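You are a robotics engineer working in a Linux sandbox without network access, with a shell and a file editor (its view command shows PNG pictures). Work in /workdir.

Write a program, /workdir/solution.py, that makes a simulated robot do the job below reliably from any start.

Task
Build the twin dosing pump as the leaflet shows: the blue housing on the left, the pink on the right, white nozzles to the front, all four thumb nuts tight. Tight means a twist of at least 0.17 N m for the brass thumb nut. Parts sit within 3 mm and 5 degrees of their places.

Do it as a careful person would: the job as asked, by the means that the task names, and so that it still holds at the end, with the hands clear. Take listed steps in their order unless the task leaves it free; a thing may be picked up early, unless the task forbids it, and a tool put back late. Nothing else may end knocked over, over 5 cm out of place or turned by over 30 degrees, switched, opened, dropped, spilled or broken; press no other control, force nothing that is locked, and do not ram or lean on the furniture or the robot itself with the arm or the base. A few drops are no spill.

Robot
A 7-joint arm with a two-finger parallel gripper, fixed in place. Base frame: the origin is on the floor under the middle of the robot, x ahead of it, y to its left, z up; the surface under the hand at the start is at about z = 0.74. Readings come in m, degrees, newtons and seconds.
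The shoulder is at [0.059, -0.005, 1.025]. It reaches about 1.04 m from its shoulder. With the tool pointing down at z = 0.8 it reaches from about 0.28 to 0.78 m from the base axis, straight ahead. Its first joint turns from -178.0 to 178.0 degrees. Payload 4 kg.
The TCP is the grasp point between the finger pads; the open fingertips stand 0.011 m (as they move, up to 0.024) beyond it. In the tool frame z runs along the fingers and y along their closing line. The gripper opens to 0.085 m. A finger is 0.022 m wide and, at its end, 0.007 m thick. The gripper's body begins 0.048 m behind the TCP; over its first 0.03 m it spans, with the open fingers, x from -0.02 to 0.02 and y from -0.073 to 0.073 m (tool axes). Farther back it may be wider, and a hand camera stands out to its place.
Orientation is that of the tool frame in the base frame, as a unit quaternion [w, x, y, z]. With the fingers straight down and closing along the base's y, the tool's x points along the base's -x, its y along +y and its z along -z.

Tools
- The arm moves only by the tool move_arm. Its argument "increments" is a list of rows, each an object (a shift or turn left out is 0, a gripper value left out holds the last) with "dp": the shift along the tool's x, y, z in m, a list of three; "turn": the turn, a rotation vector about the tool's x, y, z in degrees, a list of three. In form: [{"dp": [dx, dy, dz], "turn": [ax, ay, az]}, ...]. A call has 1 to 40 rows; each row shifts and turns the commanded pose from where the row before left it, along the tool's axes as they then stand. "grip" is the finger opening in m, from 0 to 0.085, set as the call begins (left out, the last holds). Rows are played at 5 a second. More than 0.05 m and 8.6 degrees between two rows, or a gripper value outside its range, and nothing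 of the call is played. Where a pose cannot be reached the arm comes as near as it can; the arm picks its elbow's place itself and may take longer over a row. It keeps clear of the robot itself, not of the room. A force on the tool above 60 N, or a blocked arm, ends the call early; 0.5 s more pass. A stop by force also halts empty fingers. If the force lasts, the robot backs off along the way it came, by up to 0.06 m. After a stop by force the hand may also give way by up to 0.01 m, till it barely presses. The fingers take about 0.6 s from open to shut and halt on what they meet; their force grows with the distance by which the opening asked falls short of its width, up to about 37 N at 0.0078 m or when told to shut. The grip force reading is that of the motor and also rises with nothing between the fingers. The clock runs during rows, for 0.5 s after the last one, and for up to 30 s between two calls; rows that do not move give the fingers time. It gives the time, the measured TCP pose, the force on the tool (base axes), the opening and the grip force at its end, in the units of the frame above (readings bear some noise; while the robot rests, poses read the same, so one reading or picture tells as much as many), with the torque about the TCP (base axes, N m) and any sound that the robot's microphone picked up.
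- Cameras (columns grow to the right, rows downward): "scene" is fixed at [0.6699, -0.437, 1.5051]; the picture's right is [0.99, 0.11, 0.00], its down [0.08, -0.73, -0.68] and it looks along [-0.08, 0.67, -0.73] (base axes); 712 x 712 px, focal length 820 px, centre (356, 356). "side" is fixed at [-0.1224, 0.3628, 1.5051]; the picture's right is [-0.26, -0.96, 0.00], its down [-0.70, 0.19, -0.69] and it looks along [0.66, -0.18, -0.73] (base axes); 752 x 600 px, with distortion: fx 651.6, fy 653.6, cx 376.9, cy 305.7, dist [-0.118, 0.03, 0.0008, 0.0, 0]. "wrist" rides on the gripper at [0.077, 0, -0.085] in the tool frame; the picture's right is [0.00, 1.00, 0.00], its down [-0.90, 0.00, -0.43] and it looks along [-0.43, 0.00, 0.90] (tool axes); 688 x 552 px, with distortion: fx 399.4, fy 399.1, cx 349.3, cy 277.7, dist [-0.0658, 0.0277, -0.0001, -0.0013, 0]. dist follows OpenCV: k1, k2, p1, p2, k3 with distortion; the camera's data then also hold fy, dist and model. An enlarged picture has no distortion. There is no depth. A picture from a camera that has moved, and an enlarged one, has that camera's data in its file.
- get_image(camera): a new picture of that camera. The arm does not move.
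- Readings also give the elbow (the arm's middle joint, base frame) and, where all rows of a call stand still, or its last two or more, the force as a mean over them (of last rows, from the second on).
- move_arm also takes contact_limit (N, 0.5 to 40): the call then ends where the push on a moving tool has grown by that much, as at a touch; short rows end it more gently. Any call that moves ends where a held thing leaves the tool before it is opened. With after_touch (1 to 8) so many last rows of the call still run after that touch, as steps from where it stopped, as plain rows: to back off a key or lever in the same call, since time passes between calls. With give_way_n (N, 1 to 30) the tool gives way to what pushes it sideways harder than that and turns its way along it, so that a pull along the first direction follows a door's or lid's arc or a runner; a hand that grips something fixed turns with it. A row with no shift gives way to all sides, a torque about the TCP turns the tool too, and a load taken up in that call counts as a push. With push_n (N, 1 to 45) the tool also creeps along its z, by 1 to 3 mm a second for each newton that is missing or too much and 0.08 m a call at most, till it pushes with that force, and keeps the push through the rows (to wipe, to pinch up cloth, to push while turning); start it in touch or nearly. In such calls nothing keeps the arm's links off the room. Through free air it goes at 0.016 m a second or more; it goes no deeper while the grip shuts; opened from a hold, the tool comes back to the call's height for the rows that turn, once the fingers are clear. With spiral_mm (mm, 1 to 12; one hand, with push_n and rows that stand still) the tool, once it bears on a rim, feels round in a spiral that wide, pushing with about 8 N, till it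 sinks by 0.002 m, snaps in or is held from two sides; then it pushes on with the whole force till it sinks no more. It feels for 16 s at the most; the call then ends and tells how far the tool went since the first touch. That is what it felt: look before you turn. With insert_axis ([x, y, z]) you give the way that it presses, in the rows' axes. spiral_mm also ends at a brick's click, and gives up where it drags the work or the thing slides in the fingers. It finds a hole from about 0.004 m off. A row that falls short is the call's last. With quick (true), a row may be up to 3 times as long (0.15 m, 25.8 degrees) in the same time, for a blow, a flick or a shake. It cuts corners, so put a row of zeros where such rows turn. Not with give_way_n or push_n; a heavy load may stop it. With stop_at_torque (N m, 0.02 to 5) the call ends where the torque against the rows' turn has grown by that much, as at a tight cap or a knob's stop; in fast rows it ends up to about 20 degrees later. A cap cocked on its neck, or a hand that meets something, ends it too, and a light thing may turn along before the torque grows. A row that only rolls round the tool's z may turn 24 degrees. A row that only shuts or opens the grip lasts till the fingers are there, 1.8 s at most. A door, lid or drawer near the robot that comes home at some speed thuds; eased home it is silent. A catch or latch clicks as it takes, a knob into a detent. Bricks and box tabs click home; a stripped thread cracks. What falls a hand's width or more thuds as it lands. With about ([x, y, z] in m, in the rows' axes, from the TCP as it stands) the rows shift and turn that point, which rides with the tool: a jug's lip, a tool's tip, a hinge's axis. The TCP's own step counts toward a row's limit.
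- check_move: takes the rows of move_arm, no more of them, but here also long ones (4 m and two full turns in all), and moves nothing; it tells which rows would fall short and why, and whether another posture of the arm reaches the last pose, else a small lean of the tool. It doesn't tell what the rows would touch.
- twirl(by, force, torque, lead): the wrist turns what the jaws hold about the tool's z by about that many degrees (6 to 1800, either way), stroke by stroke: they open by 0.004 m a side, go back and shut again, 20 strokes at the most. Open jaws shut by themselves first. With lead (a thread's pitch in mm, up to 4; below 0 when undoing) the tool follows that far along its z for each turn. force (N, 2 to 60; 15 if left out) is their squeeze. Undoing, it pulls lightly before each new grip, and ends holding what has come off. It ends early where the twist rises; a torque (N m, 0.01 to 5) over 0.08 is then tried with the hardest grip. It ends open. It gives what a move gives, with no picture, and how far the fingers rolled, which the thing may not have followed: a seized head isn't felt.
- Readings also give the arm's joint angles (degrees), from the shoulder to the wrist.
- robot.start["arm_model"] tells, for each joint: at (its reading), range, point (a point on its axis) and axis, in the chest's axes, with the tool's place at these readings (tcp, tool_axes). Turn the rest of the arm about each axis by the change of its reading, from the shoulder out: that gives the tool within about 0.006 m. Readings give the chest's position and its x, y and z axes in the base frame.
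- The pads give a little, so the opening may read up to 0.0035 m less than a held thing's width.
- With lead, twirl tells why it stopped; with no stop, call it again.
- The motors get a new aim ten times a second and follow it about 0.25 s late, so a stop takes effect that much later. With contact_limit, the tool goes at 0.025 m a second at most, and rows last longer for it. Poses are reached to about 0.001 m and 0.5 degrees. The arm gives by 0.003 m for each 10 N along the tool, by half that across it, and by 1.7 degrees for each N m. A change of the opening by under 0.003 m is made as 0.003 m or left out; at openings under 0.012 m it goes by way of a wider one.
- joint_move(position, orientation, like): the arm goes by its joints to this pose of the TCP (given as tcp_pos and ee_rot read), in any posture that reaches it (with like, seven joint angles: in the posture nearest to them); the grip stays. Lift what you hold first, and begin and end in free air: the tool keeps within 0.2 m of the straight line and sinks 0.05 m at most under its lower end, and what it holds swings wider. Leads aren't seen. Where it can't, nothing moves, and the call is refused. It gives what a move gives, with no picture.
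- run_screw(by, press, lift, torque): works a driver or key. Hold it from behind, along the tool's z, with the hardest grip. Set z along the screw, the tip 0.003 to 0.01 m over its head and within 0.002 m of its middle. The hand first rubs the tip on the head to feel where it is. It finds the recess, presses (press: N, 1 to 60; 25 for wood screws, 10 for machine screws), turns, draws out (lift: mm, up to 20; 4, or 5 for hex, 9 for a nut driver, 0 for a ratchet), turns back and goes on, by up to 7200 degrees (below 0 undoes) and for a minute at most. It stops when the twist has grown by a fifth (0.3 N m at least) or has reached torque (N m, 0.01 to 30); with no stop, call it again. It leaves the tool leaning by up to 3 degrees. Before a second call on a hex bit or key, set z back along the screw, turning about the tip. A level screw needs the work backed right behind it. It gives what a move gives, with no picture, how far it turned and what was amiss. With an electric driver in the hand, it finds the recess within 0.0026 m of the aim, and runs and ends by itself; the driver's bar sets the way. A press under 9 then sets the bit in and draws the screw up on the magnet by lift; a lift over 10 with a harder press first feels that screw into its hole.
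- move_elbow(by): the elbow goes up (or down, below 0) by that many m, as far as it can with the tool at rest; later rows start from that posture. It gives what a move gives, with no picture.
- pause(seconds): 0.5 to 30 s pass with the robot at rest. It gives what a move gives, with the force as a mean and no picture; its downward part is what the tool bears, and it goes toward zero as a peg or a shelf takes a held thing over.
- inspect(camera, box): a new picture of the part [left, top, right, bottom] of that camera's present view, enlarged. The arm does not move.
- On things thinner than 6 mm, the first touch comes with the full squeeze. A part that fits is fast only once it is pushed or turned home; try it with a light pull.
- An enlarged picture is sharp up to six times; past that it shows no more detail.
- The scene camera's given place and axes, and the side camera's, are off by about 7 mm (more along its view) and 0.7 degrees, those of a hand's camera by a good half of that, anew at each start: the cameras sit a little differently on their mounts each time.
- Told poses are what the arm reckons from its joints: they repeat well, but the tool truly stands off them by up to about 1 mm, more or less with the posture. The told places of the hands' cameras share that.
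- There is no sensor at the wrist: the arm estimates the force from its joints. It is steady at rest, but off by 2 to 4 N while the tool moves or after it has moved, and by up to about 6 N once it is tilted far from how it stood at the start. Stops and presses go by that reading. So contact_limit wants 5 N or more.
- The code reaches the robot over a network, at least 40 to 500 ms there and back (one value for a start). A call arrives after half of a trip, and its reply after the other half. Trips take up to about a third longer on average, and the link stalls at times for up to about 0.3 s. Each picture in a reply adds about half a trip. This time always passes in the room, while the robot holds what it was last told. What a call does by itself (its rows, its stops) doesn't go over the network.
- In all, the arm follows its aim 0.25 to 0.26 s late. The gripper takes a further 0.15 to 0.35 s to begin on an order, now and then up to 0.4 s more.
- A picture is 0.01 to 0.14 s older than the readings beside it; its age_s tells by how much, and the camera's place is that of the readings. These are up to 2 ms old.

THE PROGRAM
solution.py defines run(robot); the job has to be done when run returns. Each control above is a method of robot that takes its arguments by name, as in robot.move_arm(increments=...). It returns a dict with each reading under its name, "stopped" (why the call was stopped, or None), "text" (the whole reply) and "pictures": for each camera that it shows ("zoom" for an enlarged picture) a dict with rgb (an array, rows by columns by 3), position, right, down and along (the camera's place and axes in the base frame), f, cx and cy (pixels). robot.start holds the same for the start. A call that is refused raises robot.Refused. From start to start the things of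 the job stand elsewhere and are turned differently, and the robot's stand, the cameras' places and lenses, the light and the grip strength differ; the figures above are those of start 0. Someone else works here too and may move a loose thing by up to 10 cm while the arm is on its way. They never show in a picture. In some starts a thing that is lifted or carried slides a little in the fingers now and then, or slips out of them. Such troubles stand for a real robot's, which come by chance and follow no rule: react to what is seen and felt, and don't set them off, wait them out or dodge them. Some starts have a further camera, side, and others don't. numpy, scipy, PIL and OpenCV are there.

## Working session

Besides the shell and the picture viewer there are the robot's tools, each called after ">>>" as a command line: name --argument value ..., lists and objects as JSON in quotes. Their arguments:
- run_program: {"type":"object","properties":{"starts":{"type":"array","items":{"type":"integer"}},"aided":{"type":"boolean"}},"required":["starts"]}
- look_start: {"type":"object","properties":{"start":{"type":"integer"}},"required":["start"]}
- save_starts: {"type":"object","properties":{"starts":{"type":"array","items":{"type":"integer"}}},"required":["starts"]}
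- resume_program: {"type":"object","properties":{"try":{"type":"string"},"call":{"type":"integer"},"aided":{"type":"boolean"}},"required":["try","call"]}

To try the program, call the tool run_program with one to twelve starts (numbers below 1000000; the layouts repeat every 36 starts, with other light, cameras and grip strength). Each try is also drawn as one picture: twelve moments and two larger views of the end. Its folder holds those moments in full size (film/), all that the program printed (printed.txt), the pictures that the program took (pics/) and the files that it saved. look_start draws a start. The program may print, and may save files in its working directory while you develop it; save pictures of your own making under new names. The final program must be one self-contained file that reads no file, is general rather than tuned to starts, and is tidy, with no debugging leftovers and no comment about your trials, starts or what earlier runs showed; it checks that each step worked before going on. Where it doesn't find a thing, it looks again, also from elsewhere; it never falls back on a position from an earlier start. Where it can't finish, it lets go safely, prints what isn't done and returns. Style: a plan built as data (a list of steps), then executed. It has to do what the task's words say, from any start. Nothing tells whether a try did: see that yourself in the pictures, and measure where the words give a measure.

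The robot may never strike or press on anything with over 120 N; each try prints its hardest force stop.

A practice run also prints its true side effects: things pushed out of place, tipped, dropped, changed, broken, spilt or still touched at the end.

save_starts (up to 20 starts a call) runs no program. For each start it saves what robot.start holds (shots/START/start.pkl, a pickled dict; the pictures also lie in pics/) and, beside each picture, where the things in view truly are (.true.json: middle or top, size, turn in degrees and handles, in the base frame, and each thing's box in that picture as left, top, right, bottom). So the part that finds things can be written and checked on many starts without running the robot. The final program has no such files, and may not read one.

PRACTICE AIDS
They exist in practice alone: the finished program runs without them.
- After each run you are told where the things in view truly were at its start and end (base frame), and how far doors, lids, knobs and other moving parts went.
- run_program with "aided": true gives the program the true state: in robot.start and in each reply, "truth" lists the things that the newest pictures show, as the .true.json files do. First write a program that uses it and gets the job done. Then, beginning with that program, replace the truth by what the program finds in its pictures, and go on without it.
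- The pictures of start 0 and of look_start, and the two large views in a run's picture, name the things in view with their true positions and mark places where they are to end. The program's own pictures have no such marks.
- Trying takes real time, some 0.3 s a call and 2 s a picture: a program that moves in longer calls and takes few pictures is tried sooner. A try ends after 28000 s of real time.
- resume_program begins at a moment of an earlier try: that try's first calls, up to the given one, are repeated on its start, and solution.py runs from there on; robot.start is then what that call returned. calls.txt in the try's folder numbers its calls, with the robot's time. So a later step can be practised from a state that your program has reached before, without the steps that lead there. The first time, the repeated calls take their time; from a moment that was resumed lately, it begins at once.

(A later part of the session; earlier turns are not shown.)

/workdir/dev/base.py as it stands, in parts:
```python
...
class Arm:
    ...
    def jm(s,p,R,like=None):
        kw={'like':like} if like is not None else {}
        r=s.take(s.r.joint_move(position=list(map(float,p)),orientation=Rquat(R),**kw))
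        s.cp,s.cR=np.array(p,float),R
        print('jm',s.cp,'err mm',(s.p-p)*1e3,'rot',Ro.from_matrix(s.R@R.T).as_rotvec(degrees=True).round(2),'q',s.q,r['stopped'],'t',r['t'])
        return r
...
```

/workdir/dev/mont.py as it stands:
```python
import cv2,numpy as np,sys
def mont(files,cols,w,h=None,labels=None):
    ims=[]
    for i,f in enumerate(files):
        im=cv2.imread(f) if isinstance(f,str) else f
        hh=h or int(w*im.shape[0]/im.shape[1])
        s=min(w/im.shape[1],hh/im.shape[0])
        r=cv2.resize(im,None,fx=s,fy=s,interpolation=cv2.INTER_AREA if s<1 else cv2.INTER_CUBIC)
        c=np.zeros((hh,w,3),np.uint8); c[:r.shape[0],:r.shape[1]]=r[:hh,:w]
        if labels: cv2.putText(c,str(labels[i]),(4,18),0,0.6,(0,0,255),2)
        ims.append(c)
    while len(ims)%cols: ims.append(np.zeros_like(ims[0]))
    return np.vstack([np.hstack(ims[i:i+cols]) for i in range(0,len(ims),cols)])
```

View /workdir/dev/m1.png

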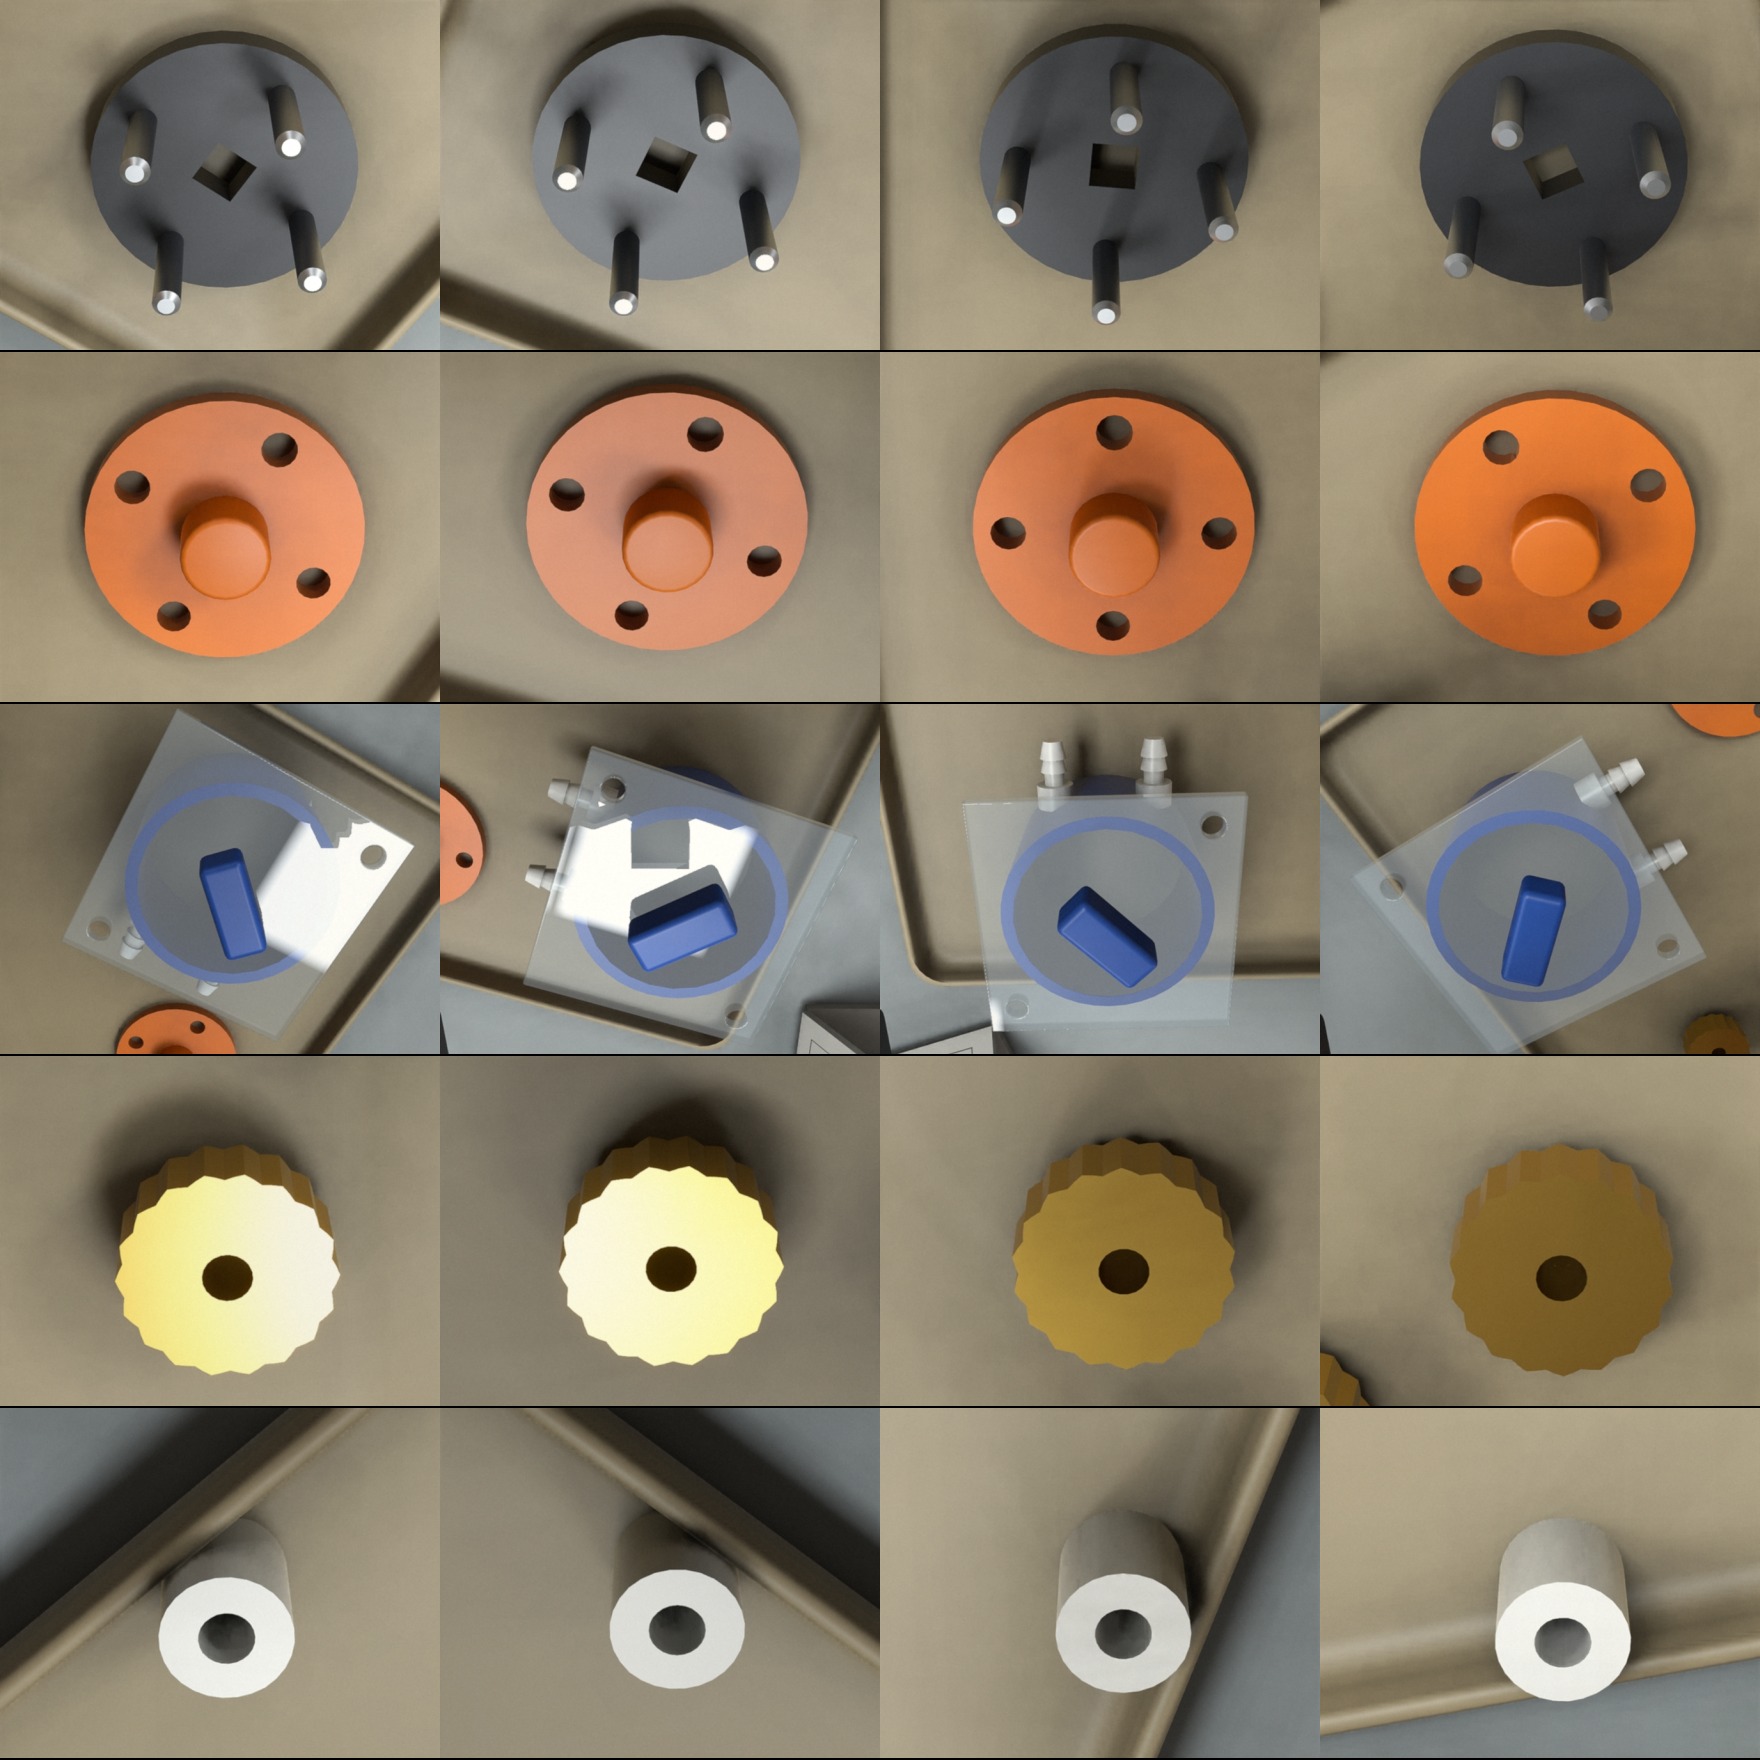

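```bash
cd /workdir
cat > dev/vis.py <<'E'
import numpy as np, cv2
from scipy.spatial.transform import Rotation

MM = 1e-3


def turn(vector):
    """Rotation matrix of a rotation vector in degrees."""
    return Rotation.from_rotvec(np.asarray(vector, float), degrees=True).as_matrix()


def turn_of(matrix):
    return Rotation.from_matrix(matrix).as_rotvec(degrees=True)


def frame(position=(0, 0, 0), rotation=None, yaw=0.0):
    pose = np.eye(4)
    pose[:3, :3] = turn([0, 0, yaw]) if rotation is None else rotation
    pose[:3, 3] = position
    return pose


def inverse(pose):
    return frame(-pose[:3, :3].T @ pose[:3, 3], pose[:3, :3].T)


def place(pose, points):
    return np.asarray(points, float) @ pose[:3, :3].T + pose[:3, 3]


def nudged(pose, step):
    """The pose shifted by step[:3] (mm) and turned about its origin by step[3:] (degrees)."""
    return frame(pose[:3, 3] + np.asarray(step[:3]) * MM, turn(step[3:]) @ pose[:3, :3])


def yaw_of(pose):
    return float(np.degrees(np.arctan2(pose[1, 0], pose[0, 0])))


def wrap(angle, period=360.0):
    return (angle + period / 2) % period - period / 2


class Shape:
    """Edges to look for and solids that hide them. Built in mm, z up from the foot."""

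    def __init__(self):
        self.edges, self.posts, self.cylinders, self.boxes = [], [], [], []

    def edge(self, points, tangents, outward, sign):
        """sign is 1 where the inside is the brighter side, -1 where it is the darker, else 0."""
        ones = np.ones((len(points), 1))
        self.edges.append(np.hstack([points * MM, tangents * ones, outward * ones, sign * ones]))

    def circle(self, x, y, z, r, count, sign=0):
        a = (np.arange(count) + 0.5) * 2 * np.pi / count
        out = np.stack([np.cos(a), np.sin(a), 0 * a], 1)
        self.edge([x, y, z] + r * out, np.cross([0, 0, 1], out), out, sign)

    def polygon(self, corners, z, count, sign=0, margin=0.12):
        """A level polygon with its corners given counter-clockwise."""
        corners = np.array([[x, y, z] for x, y in corners], float)
        for a, b in zip(corners, np.roll(corners, -1, 0)):
            along = (b - a) / np.linalg.norm(b - a)
            share = np.linspace(margin, 1 - margin, count)[:, None]
            self.edge(a + share * (b - a), along, np.cross(along, [0, 0, 1]), sign)

    def rectangle(self, x, y, z, half_x, half_y, count, sign=0, yaw=0.0, margin=0.12):
        corners = np.array([[1, 1], [-1, 1], [-1, -1], [1, -1]]) * [half_x, half_y]
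        self.polygon(corners @ turn([0, 0, yaw])[:2, :2].T + [x, y], z, count, sign, margin)

    def cylinder(self, x, y, low, high, r, count=0):
        """An upright solid; with count, its two outlines are edges as well."""
        self.cylinders.append(np.array([x, y, low, high, r]) * MM)
        if count:
            self.posts.append((x, y, low, high, r, count))

    def box(self, centre, half, yaw=0.0):
        self.boxes.append((frame(np.array(centre) * MM, yaw=yaw), np.array(half) * MM))

    def samples(self, eye):
        """Rows of point, tangent, outward direction and sign, as seen from eye."""
        rows = list(self.edges)
        for x, y, low, high, r, count in self.posts:
            dx, dy = eye[0] / MM - x, eye[1] / MM - y
            spread = np.arccos(min(1.0, r / max(np.hypot(dx, dy), 1e-6)))
            z = low + (high - low) * np.linspace(0.15, 0.9, count)
            for a in np.arctan2(dy, dx) + np.array([spread, -spread]):
                c, s = np.cos(a), np.sin(a)
                row = np.tile([(x + r * c) * MM, (y + r * s) * MM, 0, 0, 0, 1, c, s, 0, 0], (count, 1))
                row[:, 2] = z * MM
                rows.append(row)
        return np.vstack(rows)

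    def hides(self, points, eye, grow):
        """Which points lie behind the solids, these being grown by grow (m)."""
        hidden = np.zeros(len(points), bool)
        ray = eye - points
        ray = np.where(np.abs(ray) < 1e-9, 1e-9, ray)
        a = (ray[:, :2] ** 2).sum(1)
        for x, y, low, high, r in self.cylinders:
            d = points[:, :2] - [x, y]
            b = (d * ray[:, :2]).sum(1)
            root = b * b - a * ((d * d).sum(1) - (r + grow) ** 2)
            half = np.sqrt(np.maximum(root, 0))
            z0, z1 = (low - grow - points[:, 2]) / ray[:, 2], (high + grow - points[:, 2]) / ray[:, 2]
            enter = np.maximum(np.maximum((-b - half) / a, np.minimum(z0, z1)), 0)
            leave = np.minimum(np.minimum((-b + half) / a, np.maximum(z0, z1)), 1)
            hidden |= (root > 0) & (enter < leave)
        for pose, half in self.boxes:
            p, d = (points - pose[:3, 3]) @ pose[:3, :3], ray @ pose[:3, :3]
            d = np.where(np.abs(d) < 1e-9, 1e-9, d)
            t0, t1 = (-half - grow - p) / d, (half + grow - p) / d
            hidden |= np.maximum(np.minimum(t0, t1).max(1), 0) < np.minimum(np.maximum(t0, t1).min(1), 1)
        return hidden


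class View:
    """A picture with its camera. told is the camera's pose as read, pose the corrected one."""

    def __init__(self, picture, correction=np.eye(4)):
        self.rgb = np.asarray(picture["rgb"], np.uint8)
        axes = np.stack([picture["right"], picture["down"], picture["along"]], 1)
        self.told = frame(picture["position"], Rotation.from_matrix(axes).as_matrix())
        self.pose = self.told @ correction
        self.focal = np.array([picture["f"], picture.get("fy", picture["f"])])
        self.centre = np.array([picture["cx"], picture["cy"]]) - 0.5
        self.dist = picture.get("dist")
        self.size = np.array(self.rgb.shape[1::-1])
        self.blockers = []
        self._slopes = {}

    def project(self, points):
        local = (np.asarray(points, float) - self.pose[:3, 3]) @ self.pose[:3, :3]
        flat = local[..., :2] / np.maximum(local[..., 2:], 1e-3)
        if self.dist is not None:
            k1, k2, p1, p2, k3 = self.dist
            x, y = flat[..., 0], flat[..., 1]
            r2 = np.minimum(x * x + y * y, 2.0)
            k = 1 + r2 * (k1 + r2 * (k2 + r2 * k3))
            flat = np.stack([x * k + 2 * p1 * x * y + p2 * (r2 + 2 * x * x),
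                             y * k + p1 * (r2 + 2 * y * y) + 2 * p2 * x * y], -1)
        return flat * self.focal + self.centre

    def inside(self, pixels, margin=2):
        return ((pixels >= margin) & (pixels < self.size - 1 - margin)).all(-1)

    def scale(self, point):
        """Pixels to a millimetre at that point."""
        return self.focal[0] * MM / max((point - self.pose[:3, 3]) @ self.pose[:3, 2], 0.01)

    def slopes(self, blur):
        """Colour gradients along columns and rows, as the height of a step edge."""
        blur = round(blur * 2) / 2
        if blur not in self._slopes:
            smooth = cv2.GaussianBlur(np.sqrt(self.rgb.astype(np.float32) + 8) * 16, (0, 0), blur)
            gain = 2.5 * np.hypot(blur, 1.0) / 8
            self._slopes[blur] = [cv2.Sobel(smooth, cv2.CV_32F, i, 1 - i, scale=gain) for i in (1, 0)]
        return self._slopes[blur]

    def outline(self, shape, pose):
        """The shape's visible edge samples: their index, points, pixels, normals and signs."""
        eye = place(inverse(pose), self.pose[:3, 3])
        rows = shape.samples(eye)
        points = place(pose, rows[:, :3])
        pixels = self.project(points)
        keep = self.inside(pixels, 4) & ~shape.hides(rows[:, :3], eye, -0.15 * MM)
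        for other, other_pose, grow in self.blockers:
            back = inverse(other_pose)
            keep &= ~other.hides(place(back, points), place(back, self.pose[:3, 3]), grow)
        tangent = self.project(place(pose, rows[:, :3] + 1e-4 * rows[:, 3:6])) - pixels
        outward = self.project(place(pose, rows[:, :3] + 1e-4 * rows[:, 6:9])) - pixels
        length = np.linalg.norm(tangent, axis=1)
        keep &= length > 0.01 * self.scale(pose[:3, 3])
        normal = tangent[:, ::-1] * [1, -1] / np.maximum(length, 1e-9)[:, None]
        normal *= np.where((normal * outward).sum(1) < 0, -1, 1)[:, None]
        return np.flatnonzero(keep), rows[keep, :3], pixels[keep], normal[keep], rows[keep, 9]

    def strength(self, pixels, normal, sign, blur):
        """How much of an edge with that normal and sign lies at pixels (samples by places by 2)."""
        at = np.ascontiguousarray(pixels, np.float32)
        gx, gy = (cv2.remap(g, at, None, cv2.INTER_LINEAR) for g in self.slopes(blur))
        nx, ny = (normal[:, i, None, None].astype(np.float32) for i in (0, 1))
        across, along = gx * nx + gy * ny, gy * nx - gx * ny
        size = np.sqrt(np.einsum("ijk,ijk->ij", across, across) / 3)
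        stray = np.sqrt(np.einsum("ijk,ijk->ij", along, along) / 3)
        wrong = across.sum(2) * sign[:, None] > 0
        return np.where(wrong, 0, size) * (stray < 0.6 * size + 1), stray

    def match(self, shape, pose, reach):
        """The picture's edges within reach (mm) of the shape's: index, points, normals, pixels, weights."""
        index, points, pixels, normal, sign = self.outline(shape, pose)
        if not len(index):
            return index, points, normal, pixels, sign
        span = max(2.5, reach * self.scale(pose[:3, 3]))
        blur = float(np.clip(span / 6, 1, 3))
        offsets = np.arange(-np.ceil(span) - 1, np.ceil(span) + 2)
        s, _ = self.strength(pixels[:, None] + offsets[None, :, None] * normal[:, None], normal, sign, blur)
        before, here, after = s[:, :-2], s[:, 1:-1], s[:, 2:]
        peak = (here > before) & (here >= after) & (here > 5) & (before > 0) & (after > 0)
        worth = peak * here / (here + 25) * np.exp(-(offsets[1:-1] / span) ** 2)
        best, each = worth.argmax(1), np.arange(len(s))
        a, b, c = before[each, best], here[each, best], after[each, best]
        shift = offsets[1:-1][best] + 0.5 * (a - c) / np.minimum(a - 2 * b + c, -1e-6) * peak[each, best]
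        return index, points, normal, pixels + shift[:, None] * normal, peak[each, best] * b / (b + 12)
E
cat > dev/geo.py <<'E'
import pickle,sys
from vis import *
from scipy.optimize import least_squares
from mont import mont
np.set_printoptions(precision=3,suppress=True,linewidth=200)
def drive(d):
    s=Shape()
    for sx in(-1,1):
        x=sx*d['sx']
        s.circle(x,0,d['dz'],d['dr'],48,1); s.circle(x,0,d['top'],d['dR'],48,-1); s.cylinder(x,0,d['top'],d['dz'],d['dr'])
        s.rectangle(x,0,d['shz'],d['sh'],d['sh'],5,1); s.box([x,0,d['shz']-8],[4,4,8])
        for k in(-1,1):
            s.circle(x+k*d['st'],k*d['sty'],d['stz'],d['str'],14,1)
            s.cylinder(x+k*d['st'],k*d['sty'],d['top'],d['stz']-12,4)
            s.cylinder(x+k*d['st'],k*d['sty'],d['stz']-12,d['stz']-1,d['stR'],5)
    return s
def rotor(d):
    s=Shape(); s.circle(0,0,d['h'],d['r'],72); s.cylinder(0,0,0,d['h'],d['r']); s.rectangle(0,0,d['h'],d['sq'],d['sq'],6)
    for x,y in((1,0),(0,1),(-1,0),(0,-1)):
        s.circle(x*d['R'],y*d['R'],31,d['tr'],14,1); s.cylinder(x*d['R'],y*d['R'],d['h'],30,d['pr'],8)
    return s
def cage(d):
    s=Shape(); s.circle(0,0,d['h'],d['r'],72); s.cylinder(0,0,0,d['h'],d['r']); s.cylinder(0,0,d['h'],14,d['kr'],5)
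    for x,y in((1,0),(0,1),(-1,0),(0,-1)): s.circle(x*d['R'],y*d['R'],d['h'],d['hr'],16)
    return s
def housing(d):
    s=Shape(); s.circle(0,0,d['h'],d['r'],60); s.circle(0,0,d['h'],d['ri'],60); 
    s.rectangle(0,0,d['p'],d['pl'],d['pl'],14)
    for k in(-1,1): s.circle(k*d['st'],k*d['st'],d['p'],d['hr'],16)
    s.box([0,0,55],[d['hl'],d['hw'],7],-45); s.rectangle(0,0,61.3,d['hl'],d['hw'],8,0,-45,0.2)
    return s
def nut(d):
    s=Shape(); s.circle(0,0,13,d['hr'],24,-1); s.circle(0,0,13,d['r'],72); return s
def roller(d):
    s=Shape(); s.circle(0,0,16,d['hr'],24,-1); s.circle(0,0,16,d['r'],48,1); s.cylinder(0,0,0,16,d['r'],6); return s
O={'drive':[drive,dict(sx=55,dz=53,dr=24.5,top=50,dR=26,shz=66,sh=3.4,st=29,sty=29,stz=112,str=1.7,stR=2.5),frame([.473,.079,.74],yaw=-178)],
'rotor':[rotor,dict(h=8,r=25,sq=4.4,R=18,tr=1.7,pr=2.5),frame([.465,.28,.744],yaw=-90)],
'cage':[cage,dict(h=4,r=24,kr=7,R=18,hr=3),frame([.55,.28,.744],yaw=-90)],
'housing':[housing,dict(h=45,r=32,ri=28,p=48,pl=37,st=29,hr=3.3,hl=14.5,hw=5.5),frame([.633+.0045,.305,.744],yaw=-90)],
'nut':[nut,dict(hr=2.75,r=12.1),frame([.575,.4,.744])],
'roller':[roller,dict(hr=2.9,r=7),frame([.5,.48,.744])]}
L=pickle.load(open('../runs/009_start1/log.pkl','rb'))
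V=[(l['tag'],View(l['pic'])) for l in L if l['box'] is not None]
def draw(v,shape,pose,col=(255,0,0),im=None):
    im=v.rgb.copy() if im is None else im
    for u in v.outline(shape,pose)[2]: cv2.circle(im,(int(u[0]*16),int(u[1]*16)),24,col,-1,cv2.LINE_AA,4)
    return im
def coarse(v,shape,pose,rng):
    i,P,u,n,sg=v.outline(shape,pose); k=v.scale(pose[:3,3]); st=3
    g=np.arange(-rng*k,rng*k,st); G=np.stack(np.meshgrid(g,g),-1).reshape(-1,2)
    s,_=v.strength(u[:,None]+G[None],n,sg,3); sc=(s/(s+20)).mean(0); return G[sc.argmax()],sc.max()
if __name__=='__main__':
    # camera correction from coarse shifts
    S=[(t,v,*coarse(v,O[t][0](O[t][1]),O[t][2],8)) for t,v in V if t in('rotor','cage','roller')]
    tg=[(t,v,v.project(O[t][2][:3,3]+[0,0,.01])+g) for t,v,g,sc in S]
    def res(x):
        D=nudged(np.eye(4),x); r=[]
        for t,v,u in tg:
            v.pose=v.told@D; r.append((v.project(O[t][2][:3,3]+[0,0,.01])-u)/v.scale(O[t][2][:3,3]))
        return np.concatenate(r+[x/[8,8,8,1,1,1]])
    x=least_squares(res,np.zeros(6),loss='soft_l1').x; print(x,res(x))
    for t,v in V: v.pose=v.told@nudged(np.eye(4),x)
    pickle.dump(x,open('x0.pkl','wb'))
    ims=[]
    for t in O:
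        vs=[v for tt,v in V if tt==t]
        ims+=[draw(v,O[t][0](O[t][1]),O[t][2])[:,:,::-1] for v in (vs[0],vs[3])]
    cv2.imwrite('m1.png',mont(ims,4,480,385))
E
cd dev; time python3 geo.py
```

```text
[-1.27  -2.628  1.307 -0.012 -0.19   0.077] [ 0.221  0.14   0.22   2.088 -0.952  0.149  0.6   -0.259  0.592 -0.261 -0.568  0.144  1.152 -0.96   0.122  2.578 -1.293  2.58   0.112 -0.597 -0.599 -1.296 -0.252 -0.585  1.293 -0.168  0.321  0.908
 -1.272  0.474  1.084 -0.145 -0.055 -0.812 -1.037 -0.42  -0.159 -0.328  0.163 -0.012 -0.19   0.077]
real	0m1.242s
user	0m1.036s
sys	0m0.381s
```

View /workdir/dev/m1.png

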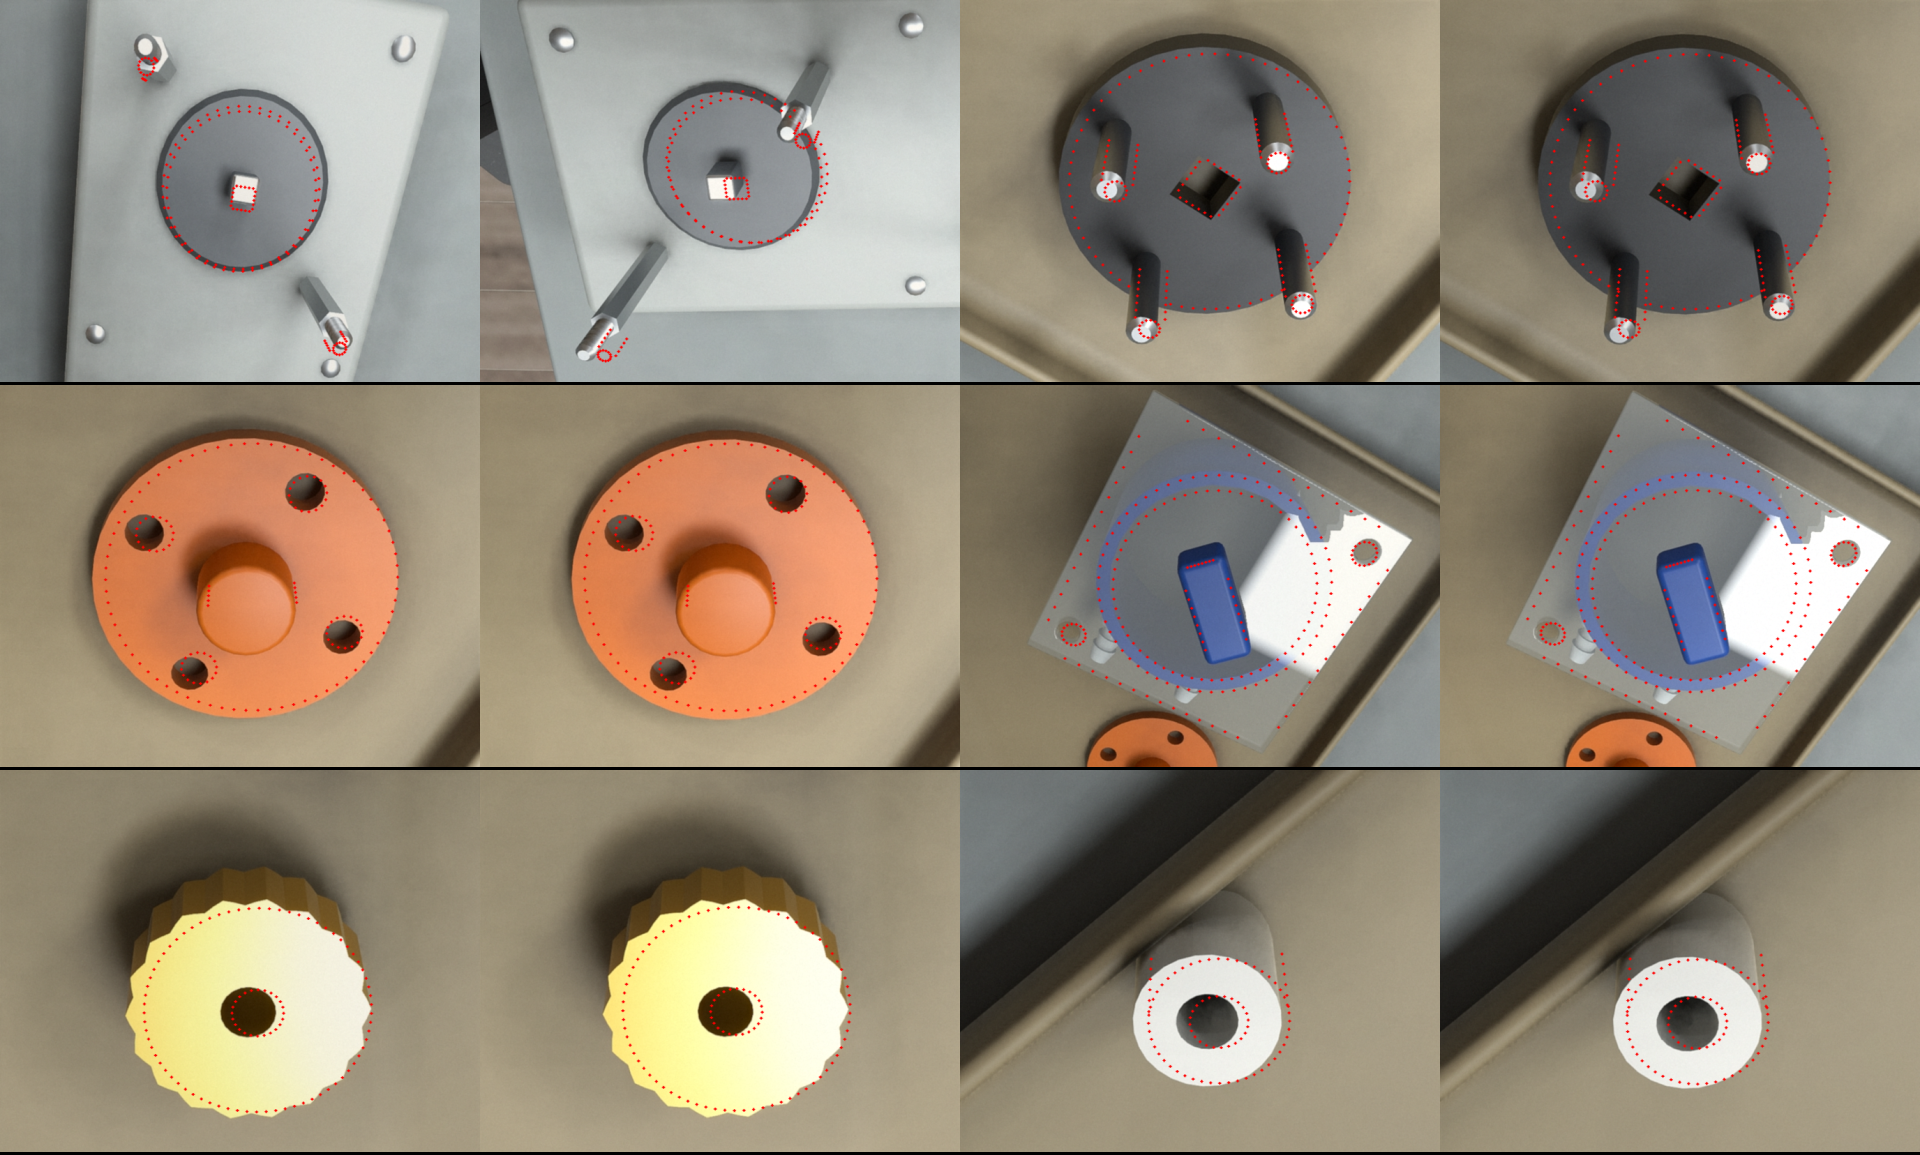

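```bash
cd /workdir/dev; cat > geo2.py <<'E'
from geo import *
x=pickle.load(open('x0.pkl','rb')); x[2]+=5; x[1]-=2
def joint(tags,free,reaches,x,cam=True,jit=False):
    vs=[(t,v) for t,v in V if t in tags]
    J=np.zeros((len(vs),3))
    def setcam(x,J):
        for (t,v),j in zip(vs,J): v.pose=frame(j*MM)@v.told@nudged(np.eye(4),x)
    for reach in reaches:
        setcam(x,J)
        M=[v.match(O[t][0](O[t][1]),O[t][2],reach) for t,v in vs]
        keys=[(t,k) for t in tags for k in free.get(t,[])]
        def unpack(y):
            xx=x+y[:6]*cam; i=6; P={}
            for t in tags: P[t]=nudged(O[t][2],[*y[i:i+3],0,0,y[i+3]]); i+=4
            D={t:dict(O[t][1]) for t in tags}
            for t,k in keys: D[t][k]+=y[i]; i+=1
            return xx,P,D,(J+y[i:].reshape(-1,3) if jit else J)
        def res(y,split=False):
            xx,P,D,JJ=unpack(y); setcam(xx,JJ); S={t:O[t][0](D[t]) for t in tags}; r=[]
            for (t,v),(i,_,n,q,w) in zip(vs,M):
                p=S[t].samples(place(inverse(P[t]),v.pose[:3,3]))[i,:3]
                r.append(w*((v.project(place(P[t],p))-q)*n).sum(1)/v.scale(P[t][:3,3]))
            if split: return r
            return np.concatenate(r+[y*0.002,JJ.ravel()*0.05,[(P[t][2,3]-(.74 if t=='drive' else .744))*1e3*(3 if t=='drive' else .2) for t in tags]])
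        y=least_squares(res,np.zeros(6+4*len(tags)+len(keys)+(J.size if jit else 0)),loss='cauchy',f_scale=reach/5,max_nfev=12).x
        r=res(y,True); x,P,D,J=unpack(y)
        for t in tags: O[t][1]=D[t]; O[t][2]=P[t]
    print('x',x,'med',[round(float(np.median(np.abs(a))),2) for a in r])
    if jit: print(J.T)
    for t in tags: print(t,O[t][2][:3,3]*1e3,round(yaw_of(O[t][2]),2),{k:round(float(a),2) for k,a in O[t][1].items()})
    return x
x=joint(['rotor','cage','roller'],{},[2.5,1.5,1],x)
x=joint(['rotor','cage','roller'],{'rotor':['h','sq','R','tr','pr'],'cage':['h','R','hr','kr'],'roller':['hr']},[1,.6],x)
x=joint(['drive'],{'drive':['sx','dz','dr','top','dR','shz']},[5,4,3,2],x,False)
x=joint(['drive'],{'drive':list(O['drive'][1])},[2,1.5,1,.6],x,False)
x=joint(['housing','nut'],{'housing':list(O['housing'][1]),'nut':['hr','r']},[2,1.5,1,.6],x,False)
x=joint(['rotor','cage','roller','drive'],{'rotor':['h','sq','R','tr','pr'],'cage':['h','R','hr','kr'],'roller':['hr'],'drive':[k for k in O['drive'][1] if k!='stz']},[.5],x)
for t in O: joint([t],{t:[k for k in O[t][1] if k not in('r','stz','p') or t in('nut','housing') and k=='r']},[.5,.3],x,False,True)
pickle.dump((x,{t:O[t][1:] for t in O}),open('x1.pkl','wb'))
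ims=[]
for t in O:
    vs=[v for tt,v in V if tt==t]
    ims+=[draw(v,O[t][0](O[t][1]),O[t][2])[:,:,::-1] for v in (vs[2],vs[5])]
cv2.imwrite('m1.png',mont(ims,4,480,385))
E
time python3 geo2.py
```

```text
x [  8.35   12.602 -19.779   0.147  -3.351   7.331] med [0.1, 0.05, 0.14, 0.07, 0.05, 0.1, 0.08, 0.03, 0.09, 0.12, 0.12, 0.13, 0.17, 0.04, 0.09, 0.09, 0.09, 0.11]
rotor [464.215 280.605 776.207] -98.44 {'h': 8.0, 'r': 25.0, 'sq': 4.4, 'R': 18.0, 'tr': 1.7, 'pr': 2.5}
cage [549.079 280.573 777.23 ] -98.47 {'h': 4.0, 'r': 24.0, 'kr': 7.0, 'R': 18.0, 'hr': 3.0}
roller [499.224 480.347 776.145] 5.49 {'hr': 2.9, 'r': 7.0}
x [ 10.769  13.361 -20.168   0.232  -4.187   8.839] med [0.08, 0.04, 0.06, 0.04, 0.07, 0.15, nan, nan, nan, nan, nan, nan, 0.18, 0.02, 0.07, 0.08, 0.07, 0.13]
rotor [464.151 280.663 776.93 ] -100.15 {'h': 7.84, 'r': 25.0, 'sq': 4.32, 'R': 18.01, 'tr': 1.52, 'pr': 2.49}
cage [549.084 280.564 985.598] -98.26 {'h': -201.47, 'r': 24.0, 'kr': 7.03, 'R': 18.0, 'hr': 2.97}
roller [499.229 480.315 776.75 ] 4.79 {'hr': 2.92, 'r': 7.0}
x [ 10.769  13.361 -20.168   0.232  -4.187   8.839] med [0.0, 0.0, 0.0, 0.0, 0.0, 0.0, 0.0, 0.0, 0.0, 0.0, 0.0, 0.0]
drive [473.296  79.439 740.009] -178.77 {'sx': 56.27, 'dz': 56.6, 'dr': 24.76, 'top': 52.21, 'dR': 27.37, 'shz': 73.83, 'sh': 3.4, 'st': 29.0, 'sty': 29.0, 'stz': 112.0, 'str': 1.7, 'stR': 2.5}
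x [ 10.769  13.361 -20.168   0.232  -4.187   8.839] med [0.0, 0.0, 0.0, 0.0, 0.0, 0.0, 0.0, 0.0, 0.0, 0.0, 0.0, 0.0]
drive [473.085  79.397 740.   ] -179.55 {'sx': 56.87, 'dz': 57.37, 'dr': 24.71, 'top': 52.94, 'dR': 27.07, 'shz': 77.81, 'sh': 3.82, 'st': 29.87, 'sty': 28.59, 'stz': 113.7, 'str': 2.08, 'stR': 2.03}
x [ 10.769  13.361 -20.168   0.232  -4.187   8.839] med [0.0, 0.0, 0.0, 0.0, 0.0, 0.0, 0.0, 0.0, 0.0, 0.0, 0.0, 0.0]
housing [637.618 305.389 746.605] -88.51 {'h': 44.16, 'r': 32.47, 'ri': 28.75, 'p': 45.05, 'pl': 36.93, 'st': 29.98, 'hr': 3.59, 'hl': 84.83, 'hw': 4.7}
nut [574.206 400.409 744.728] -10.33 {'hr': 1.55, 'r': 12.56}
x [ 13.096  14.017 -20.424   0.273  -4.975  10.515] med [0.0, 0.0, 0.0, 0.0, 0.0, 0.0, 0.0, 0.0, 0.0, 0.0, 0.0, 0.0, 0.09, 0.04, 0.06, 0.03, 0.07, 0.16, nan, nan, nan, nan, nan, nan, 0.18, 0.02, 0.07, 0.08, 0.06, 0.15]
rotor [464.149 280.672 777.395] -102.01 {'h': 7.82, 'r': 25.0, 'sq': 4.32, 'R': 18.01, 'tr': 1.52, 'pr': 2.49}
cage [549.084 280.564 985.224] -98.26 {'h': -201.47, 'r': 24.0, 'kr': 7.03, 'R': 18.0, 'hr': 2.97}
roller [499.229 480.281 777.235] 3.32 {'hr': 2.92, 'r': 7.0}
drive [473.206  79.36  740.   ] 178.46 {'sx': 56.85, 'dz': 57.73, 'dr': 24.85, 'top': 53.77, 'dR': 27.18, 'shz': 78.15, 'sh': 3.81, 'st': 29.89, 'sty': 28.58, 'stz': 113.7, 'str': 2.06, 'stR': 2.0}
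x [ 13.096  14.017 -20.424   0.273  -4.975  10.515] med [0.0, 0.0, 0.0, 0.0, 0.0, 0.0, 0.0, 0.0, 0.0, 0.0, 0.0, 0.0]
[[ 0.29   0.015 -0.83   0.603  0.169 -0.588  0.297 -0.28  -0.164  0.382  0.168 -0.086]
 [-0.88  -0.241 -0.064  0.049 -0.357  0.192  0.567  0.058 -0.063  0.135  0.717 -0.111]
 [ 0.305 -0.189  0.336 -0.534  0.093  0.78  -0.178  0.167 -0.353 -0.    -0.339 -0.234]]
drive [473.181  79.339 740.003] 178.32 {'sx': 56.91, 'dz': 58.11, 'dr': 24.92, 'top': 54.17, 'dR': 27.44, 'shz': 78.35, 'sh': 3.91, 'st': 30.04, 'sty': 28.66, 'stz': 113.7, 'str': 2.0, 'stR': 1.95}
x [ 13.096  14.017 -20.424   0.273  -4.975  10.515] med [0.01, 0.01, 0.01, 0.01, 0.01, 0.02]
[[ 0.188  0.047 -0.002  0.143 -0.137 -0.245]
 [ 0.11  -0.098 -0.176 -0.083  0.066  0.181]
 [ 0.11   0.086 -0.182 -0.029  0.033 -0.064]]
rotor [464.173 280.577 777.231] -102.02 {'h': 7.88, 'r': 25.0, 'sq': 4.34, 'R': 18.02, 'tr': 1.53, 'pr': 2.49}
x [ 13.096  14.017 -20.424   0.273  -4.975  10.515] med [nan, nan, nan, nan, nan, nan]
[[0. 0. 0. 0. 0. 0.]
 [0. 0. 0. 0. 0. 0.]
 [0. 0. 0. 0. 0. 0.]]
cage [549.084 280.564 969.714] -98.26 {'h': -201.47, 'r': 24.0, 'kr': 7.03, 'R': 18.0, 'hr': 2.97}
x [ 13.096  14.017 -20.424   0.273  -4.975  10.515] med [0.0, 0.0, 0.0, 0.0, 0.0, 0.0]
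[[ 0.011 -0.185  0.157  0.391 -0.738  0.202]
 [ 0.011 -0.253  0.271  0.197  0.088 -0.329]
 [-0.698  0.18   0.861 -0.474 -0.942  0.478]]
housing [637.804 305.229 748.034] -89.24 {'h': 42.77, 'r': 32.59, 'ri': 28.87, 'p': 45.05, 'pl': 36.71, 'st': 29.83, 'hr': 3.51, 'hl': 83.23, 'hw': 5.3}
x [ 13.096  14.017 -20.424   0.273  -4.975  10.515] med [0.0, 0.0, 0.0, 0.0, 0.0, 0.0]
[[ 0.441 -0.08  -0.206  0.486  0.069 -1.049]
 [-0.223  0.292  0.547 -0.12  -0.453  0.002]
 [-0.004 -0.157 -0.059 -0.213 -0.23  -0.195]]
nut [574.204 400.294 744.054] -9.08 {'hr': 1.56, 'r': 12.65}
x [ 13.096  14.017 -20.424   0.273  -4.975  10.515] med [0.01, 0.01, 0.01, 0.01, 0.01, 0.01]
[[ 0.035  0.049  0.128  0.016 -0.165 -0.065]
 [-0.378 -0.122 -0.107 -0.003  0.18   0.455]
 [-0.024  0.177 -0.02   0.099  0.022 -0.314]]
roller [499.225 480.253 777.547] 3.18 {'hr': 2.92, 'r': 7.0}
numpy/_core/fromnumeric.py:3860: RuntimeWarning: Mean of empty slice.
  return _methods._mean(a, axis=axis, dtype=dtype,
numpy/_core/_methods.py:144: RuntimeWarning: invalid value encountered in scalar divide
  ret = ret.dtype.type(ret / rcount)

real	0m18.388s
user	0m31.267s
sys	0m1.077s
```

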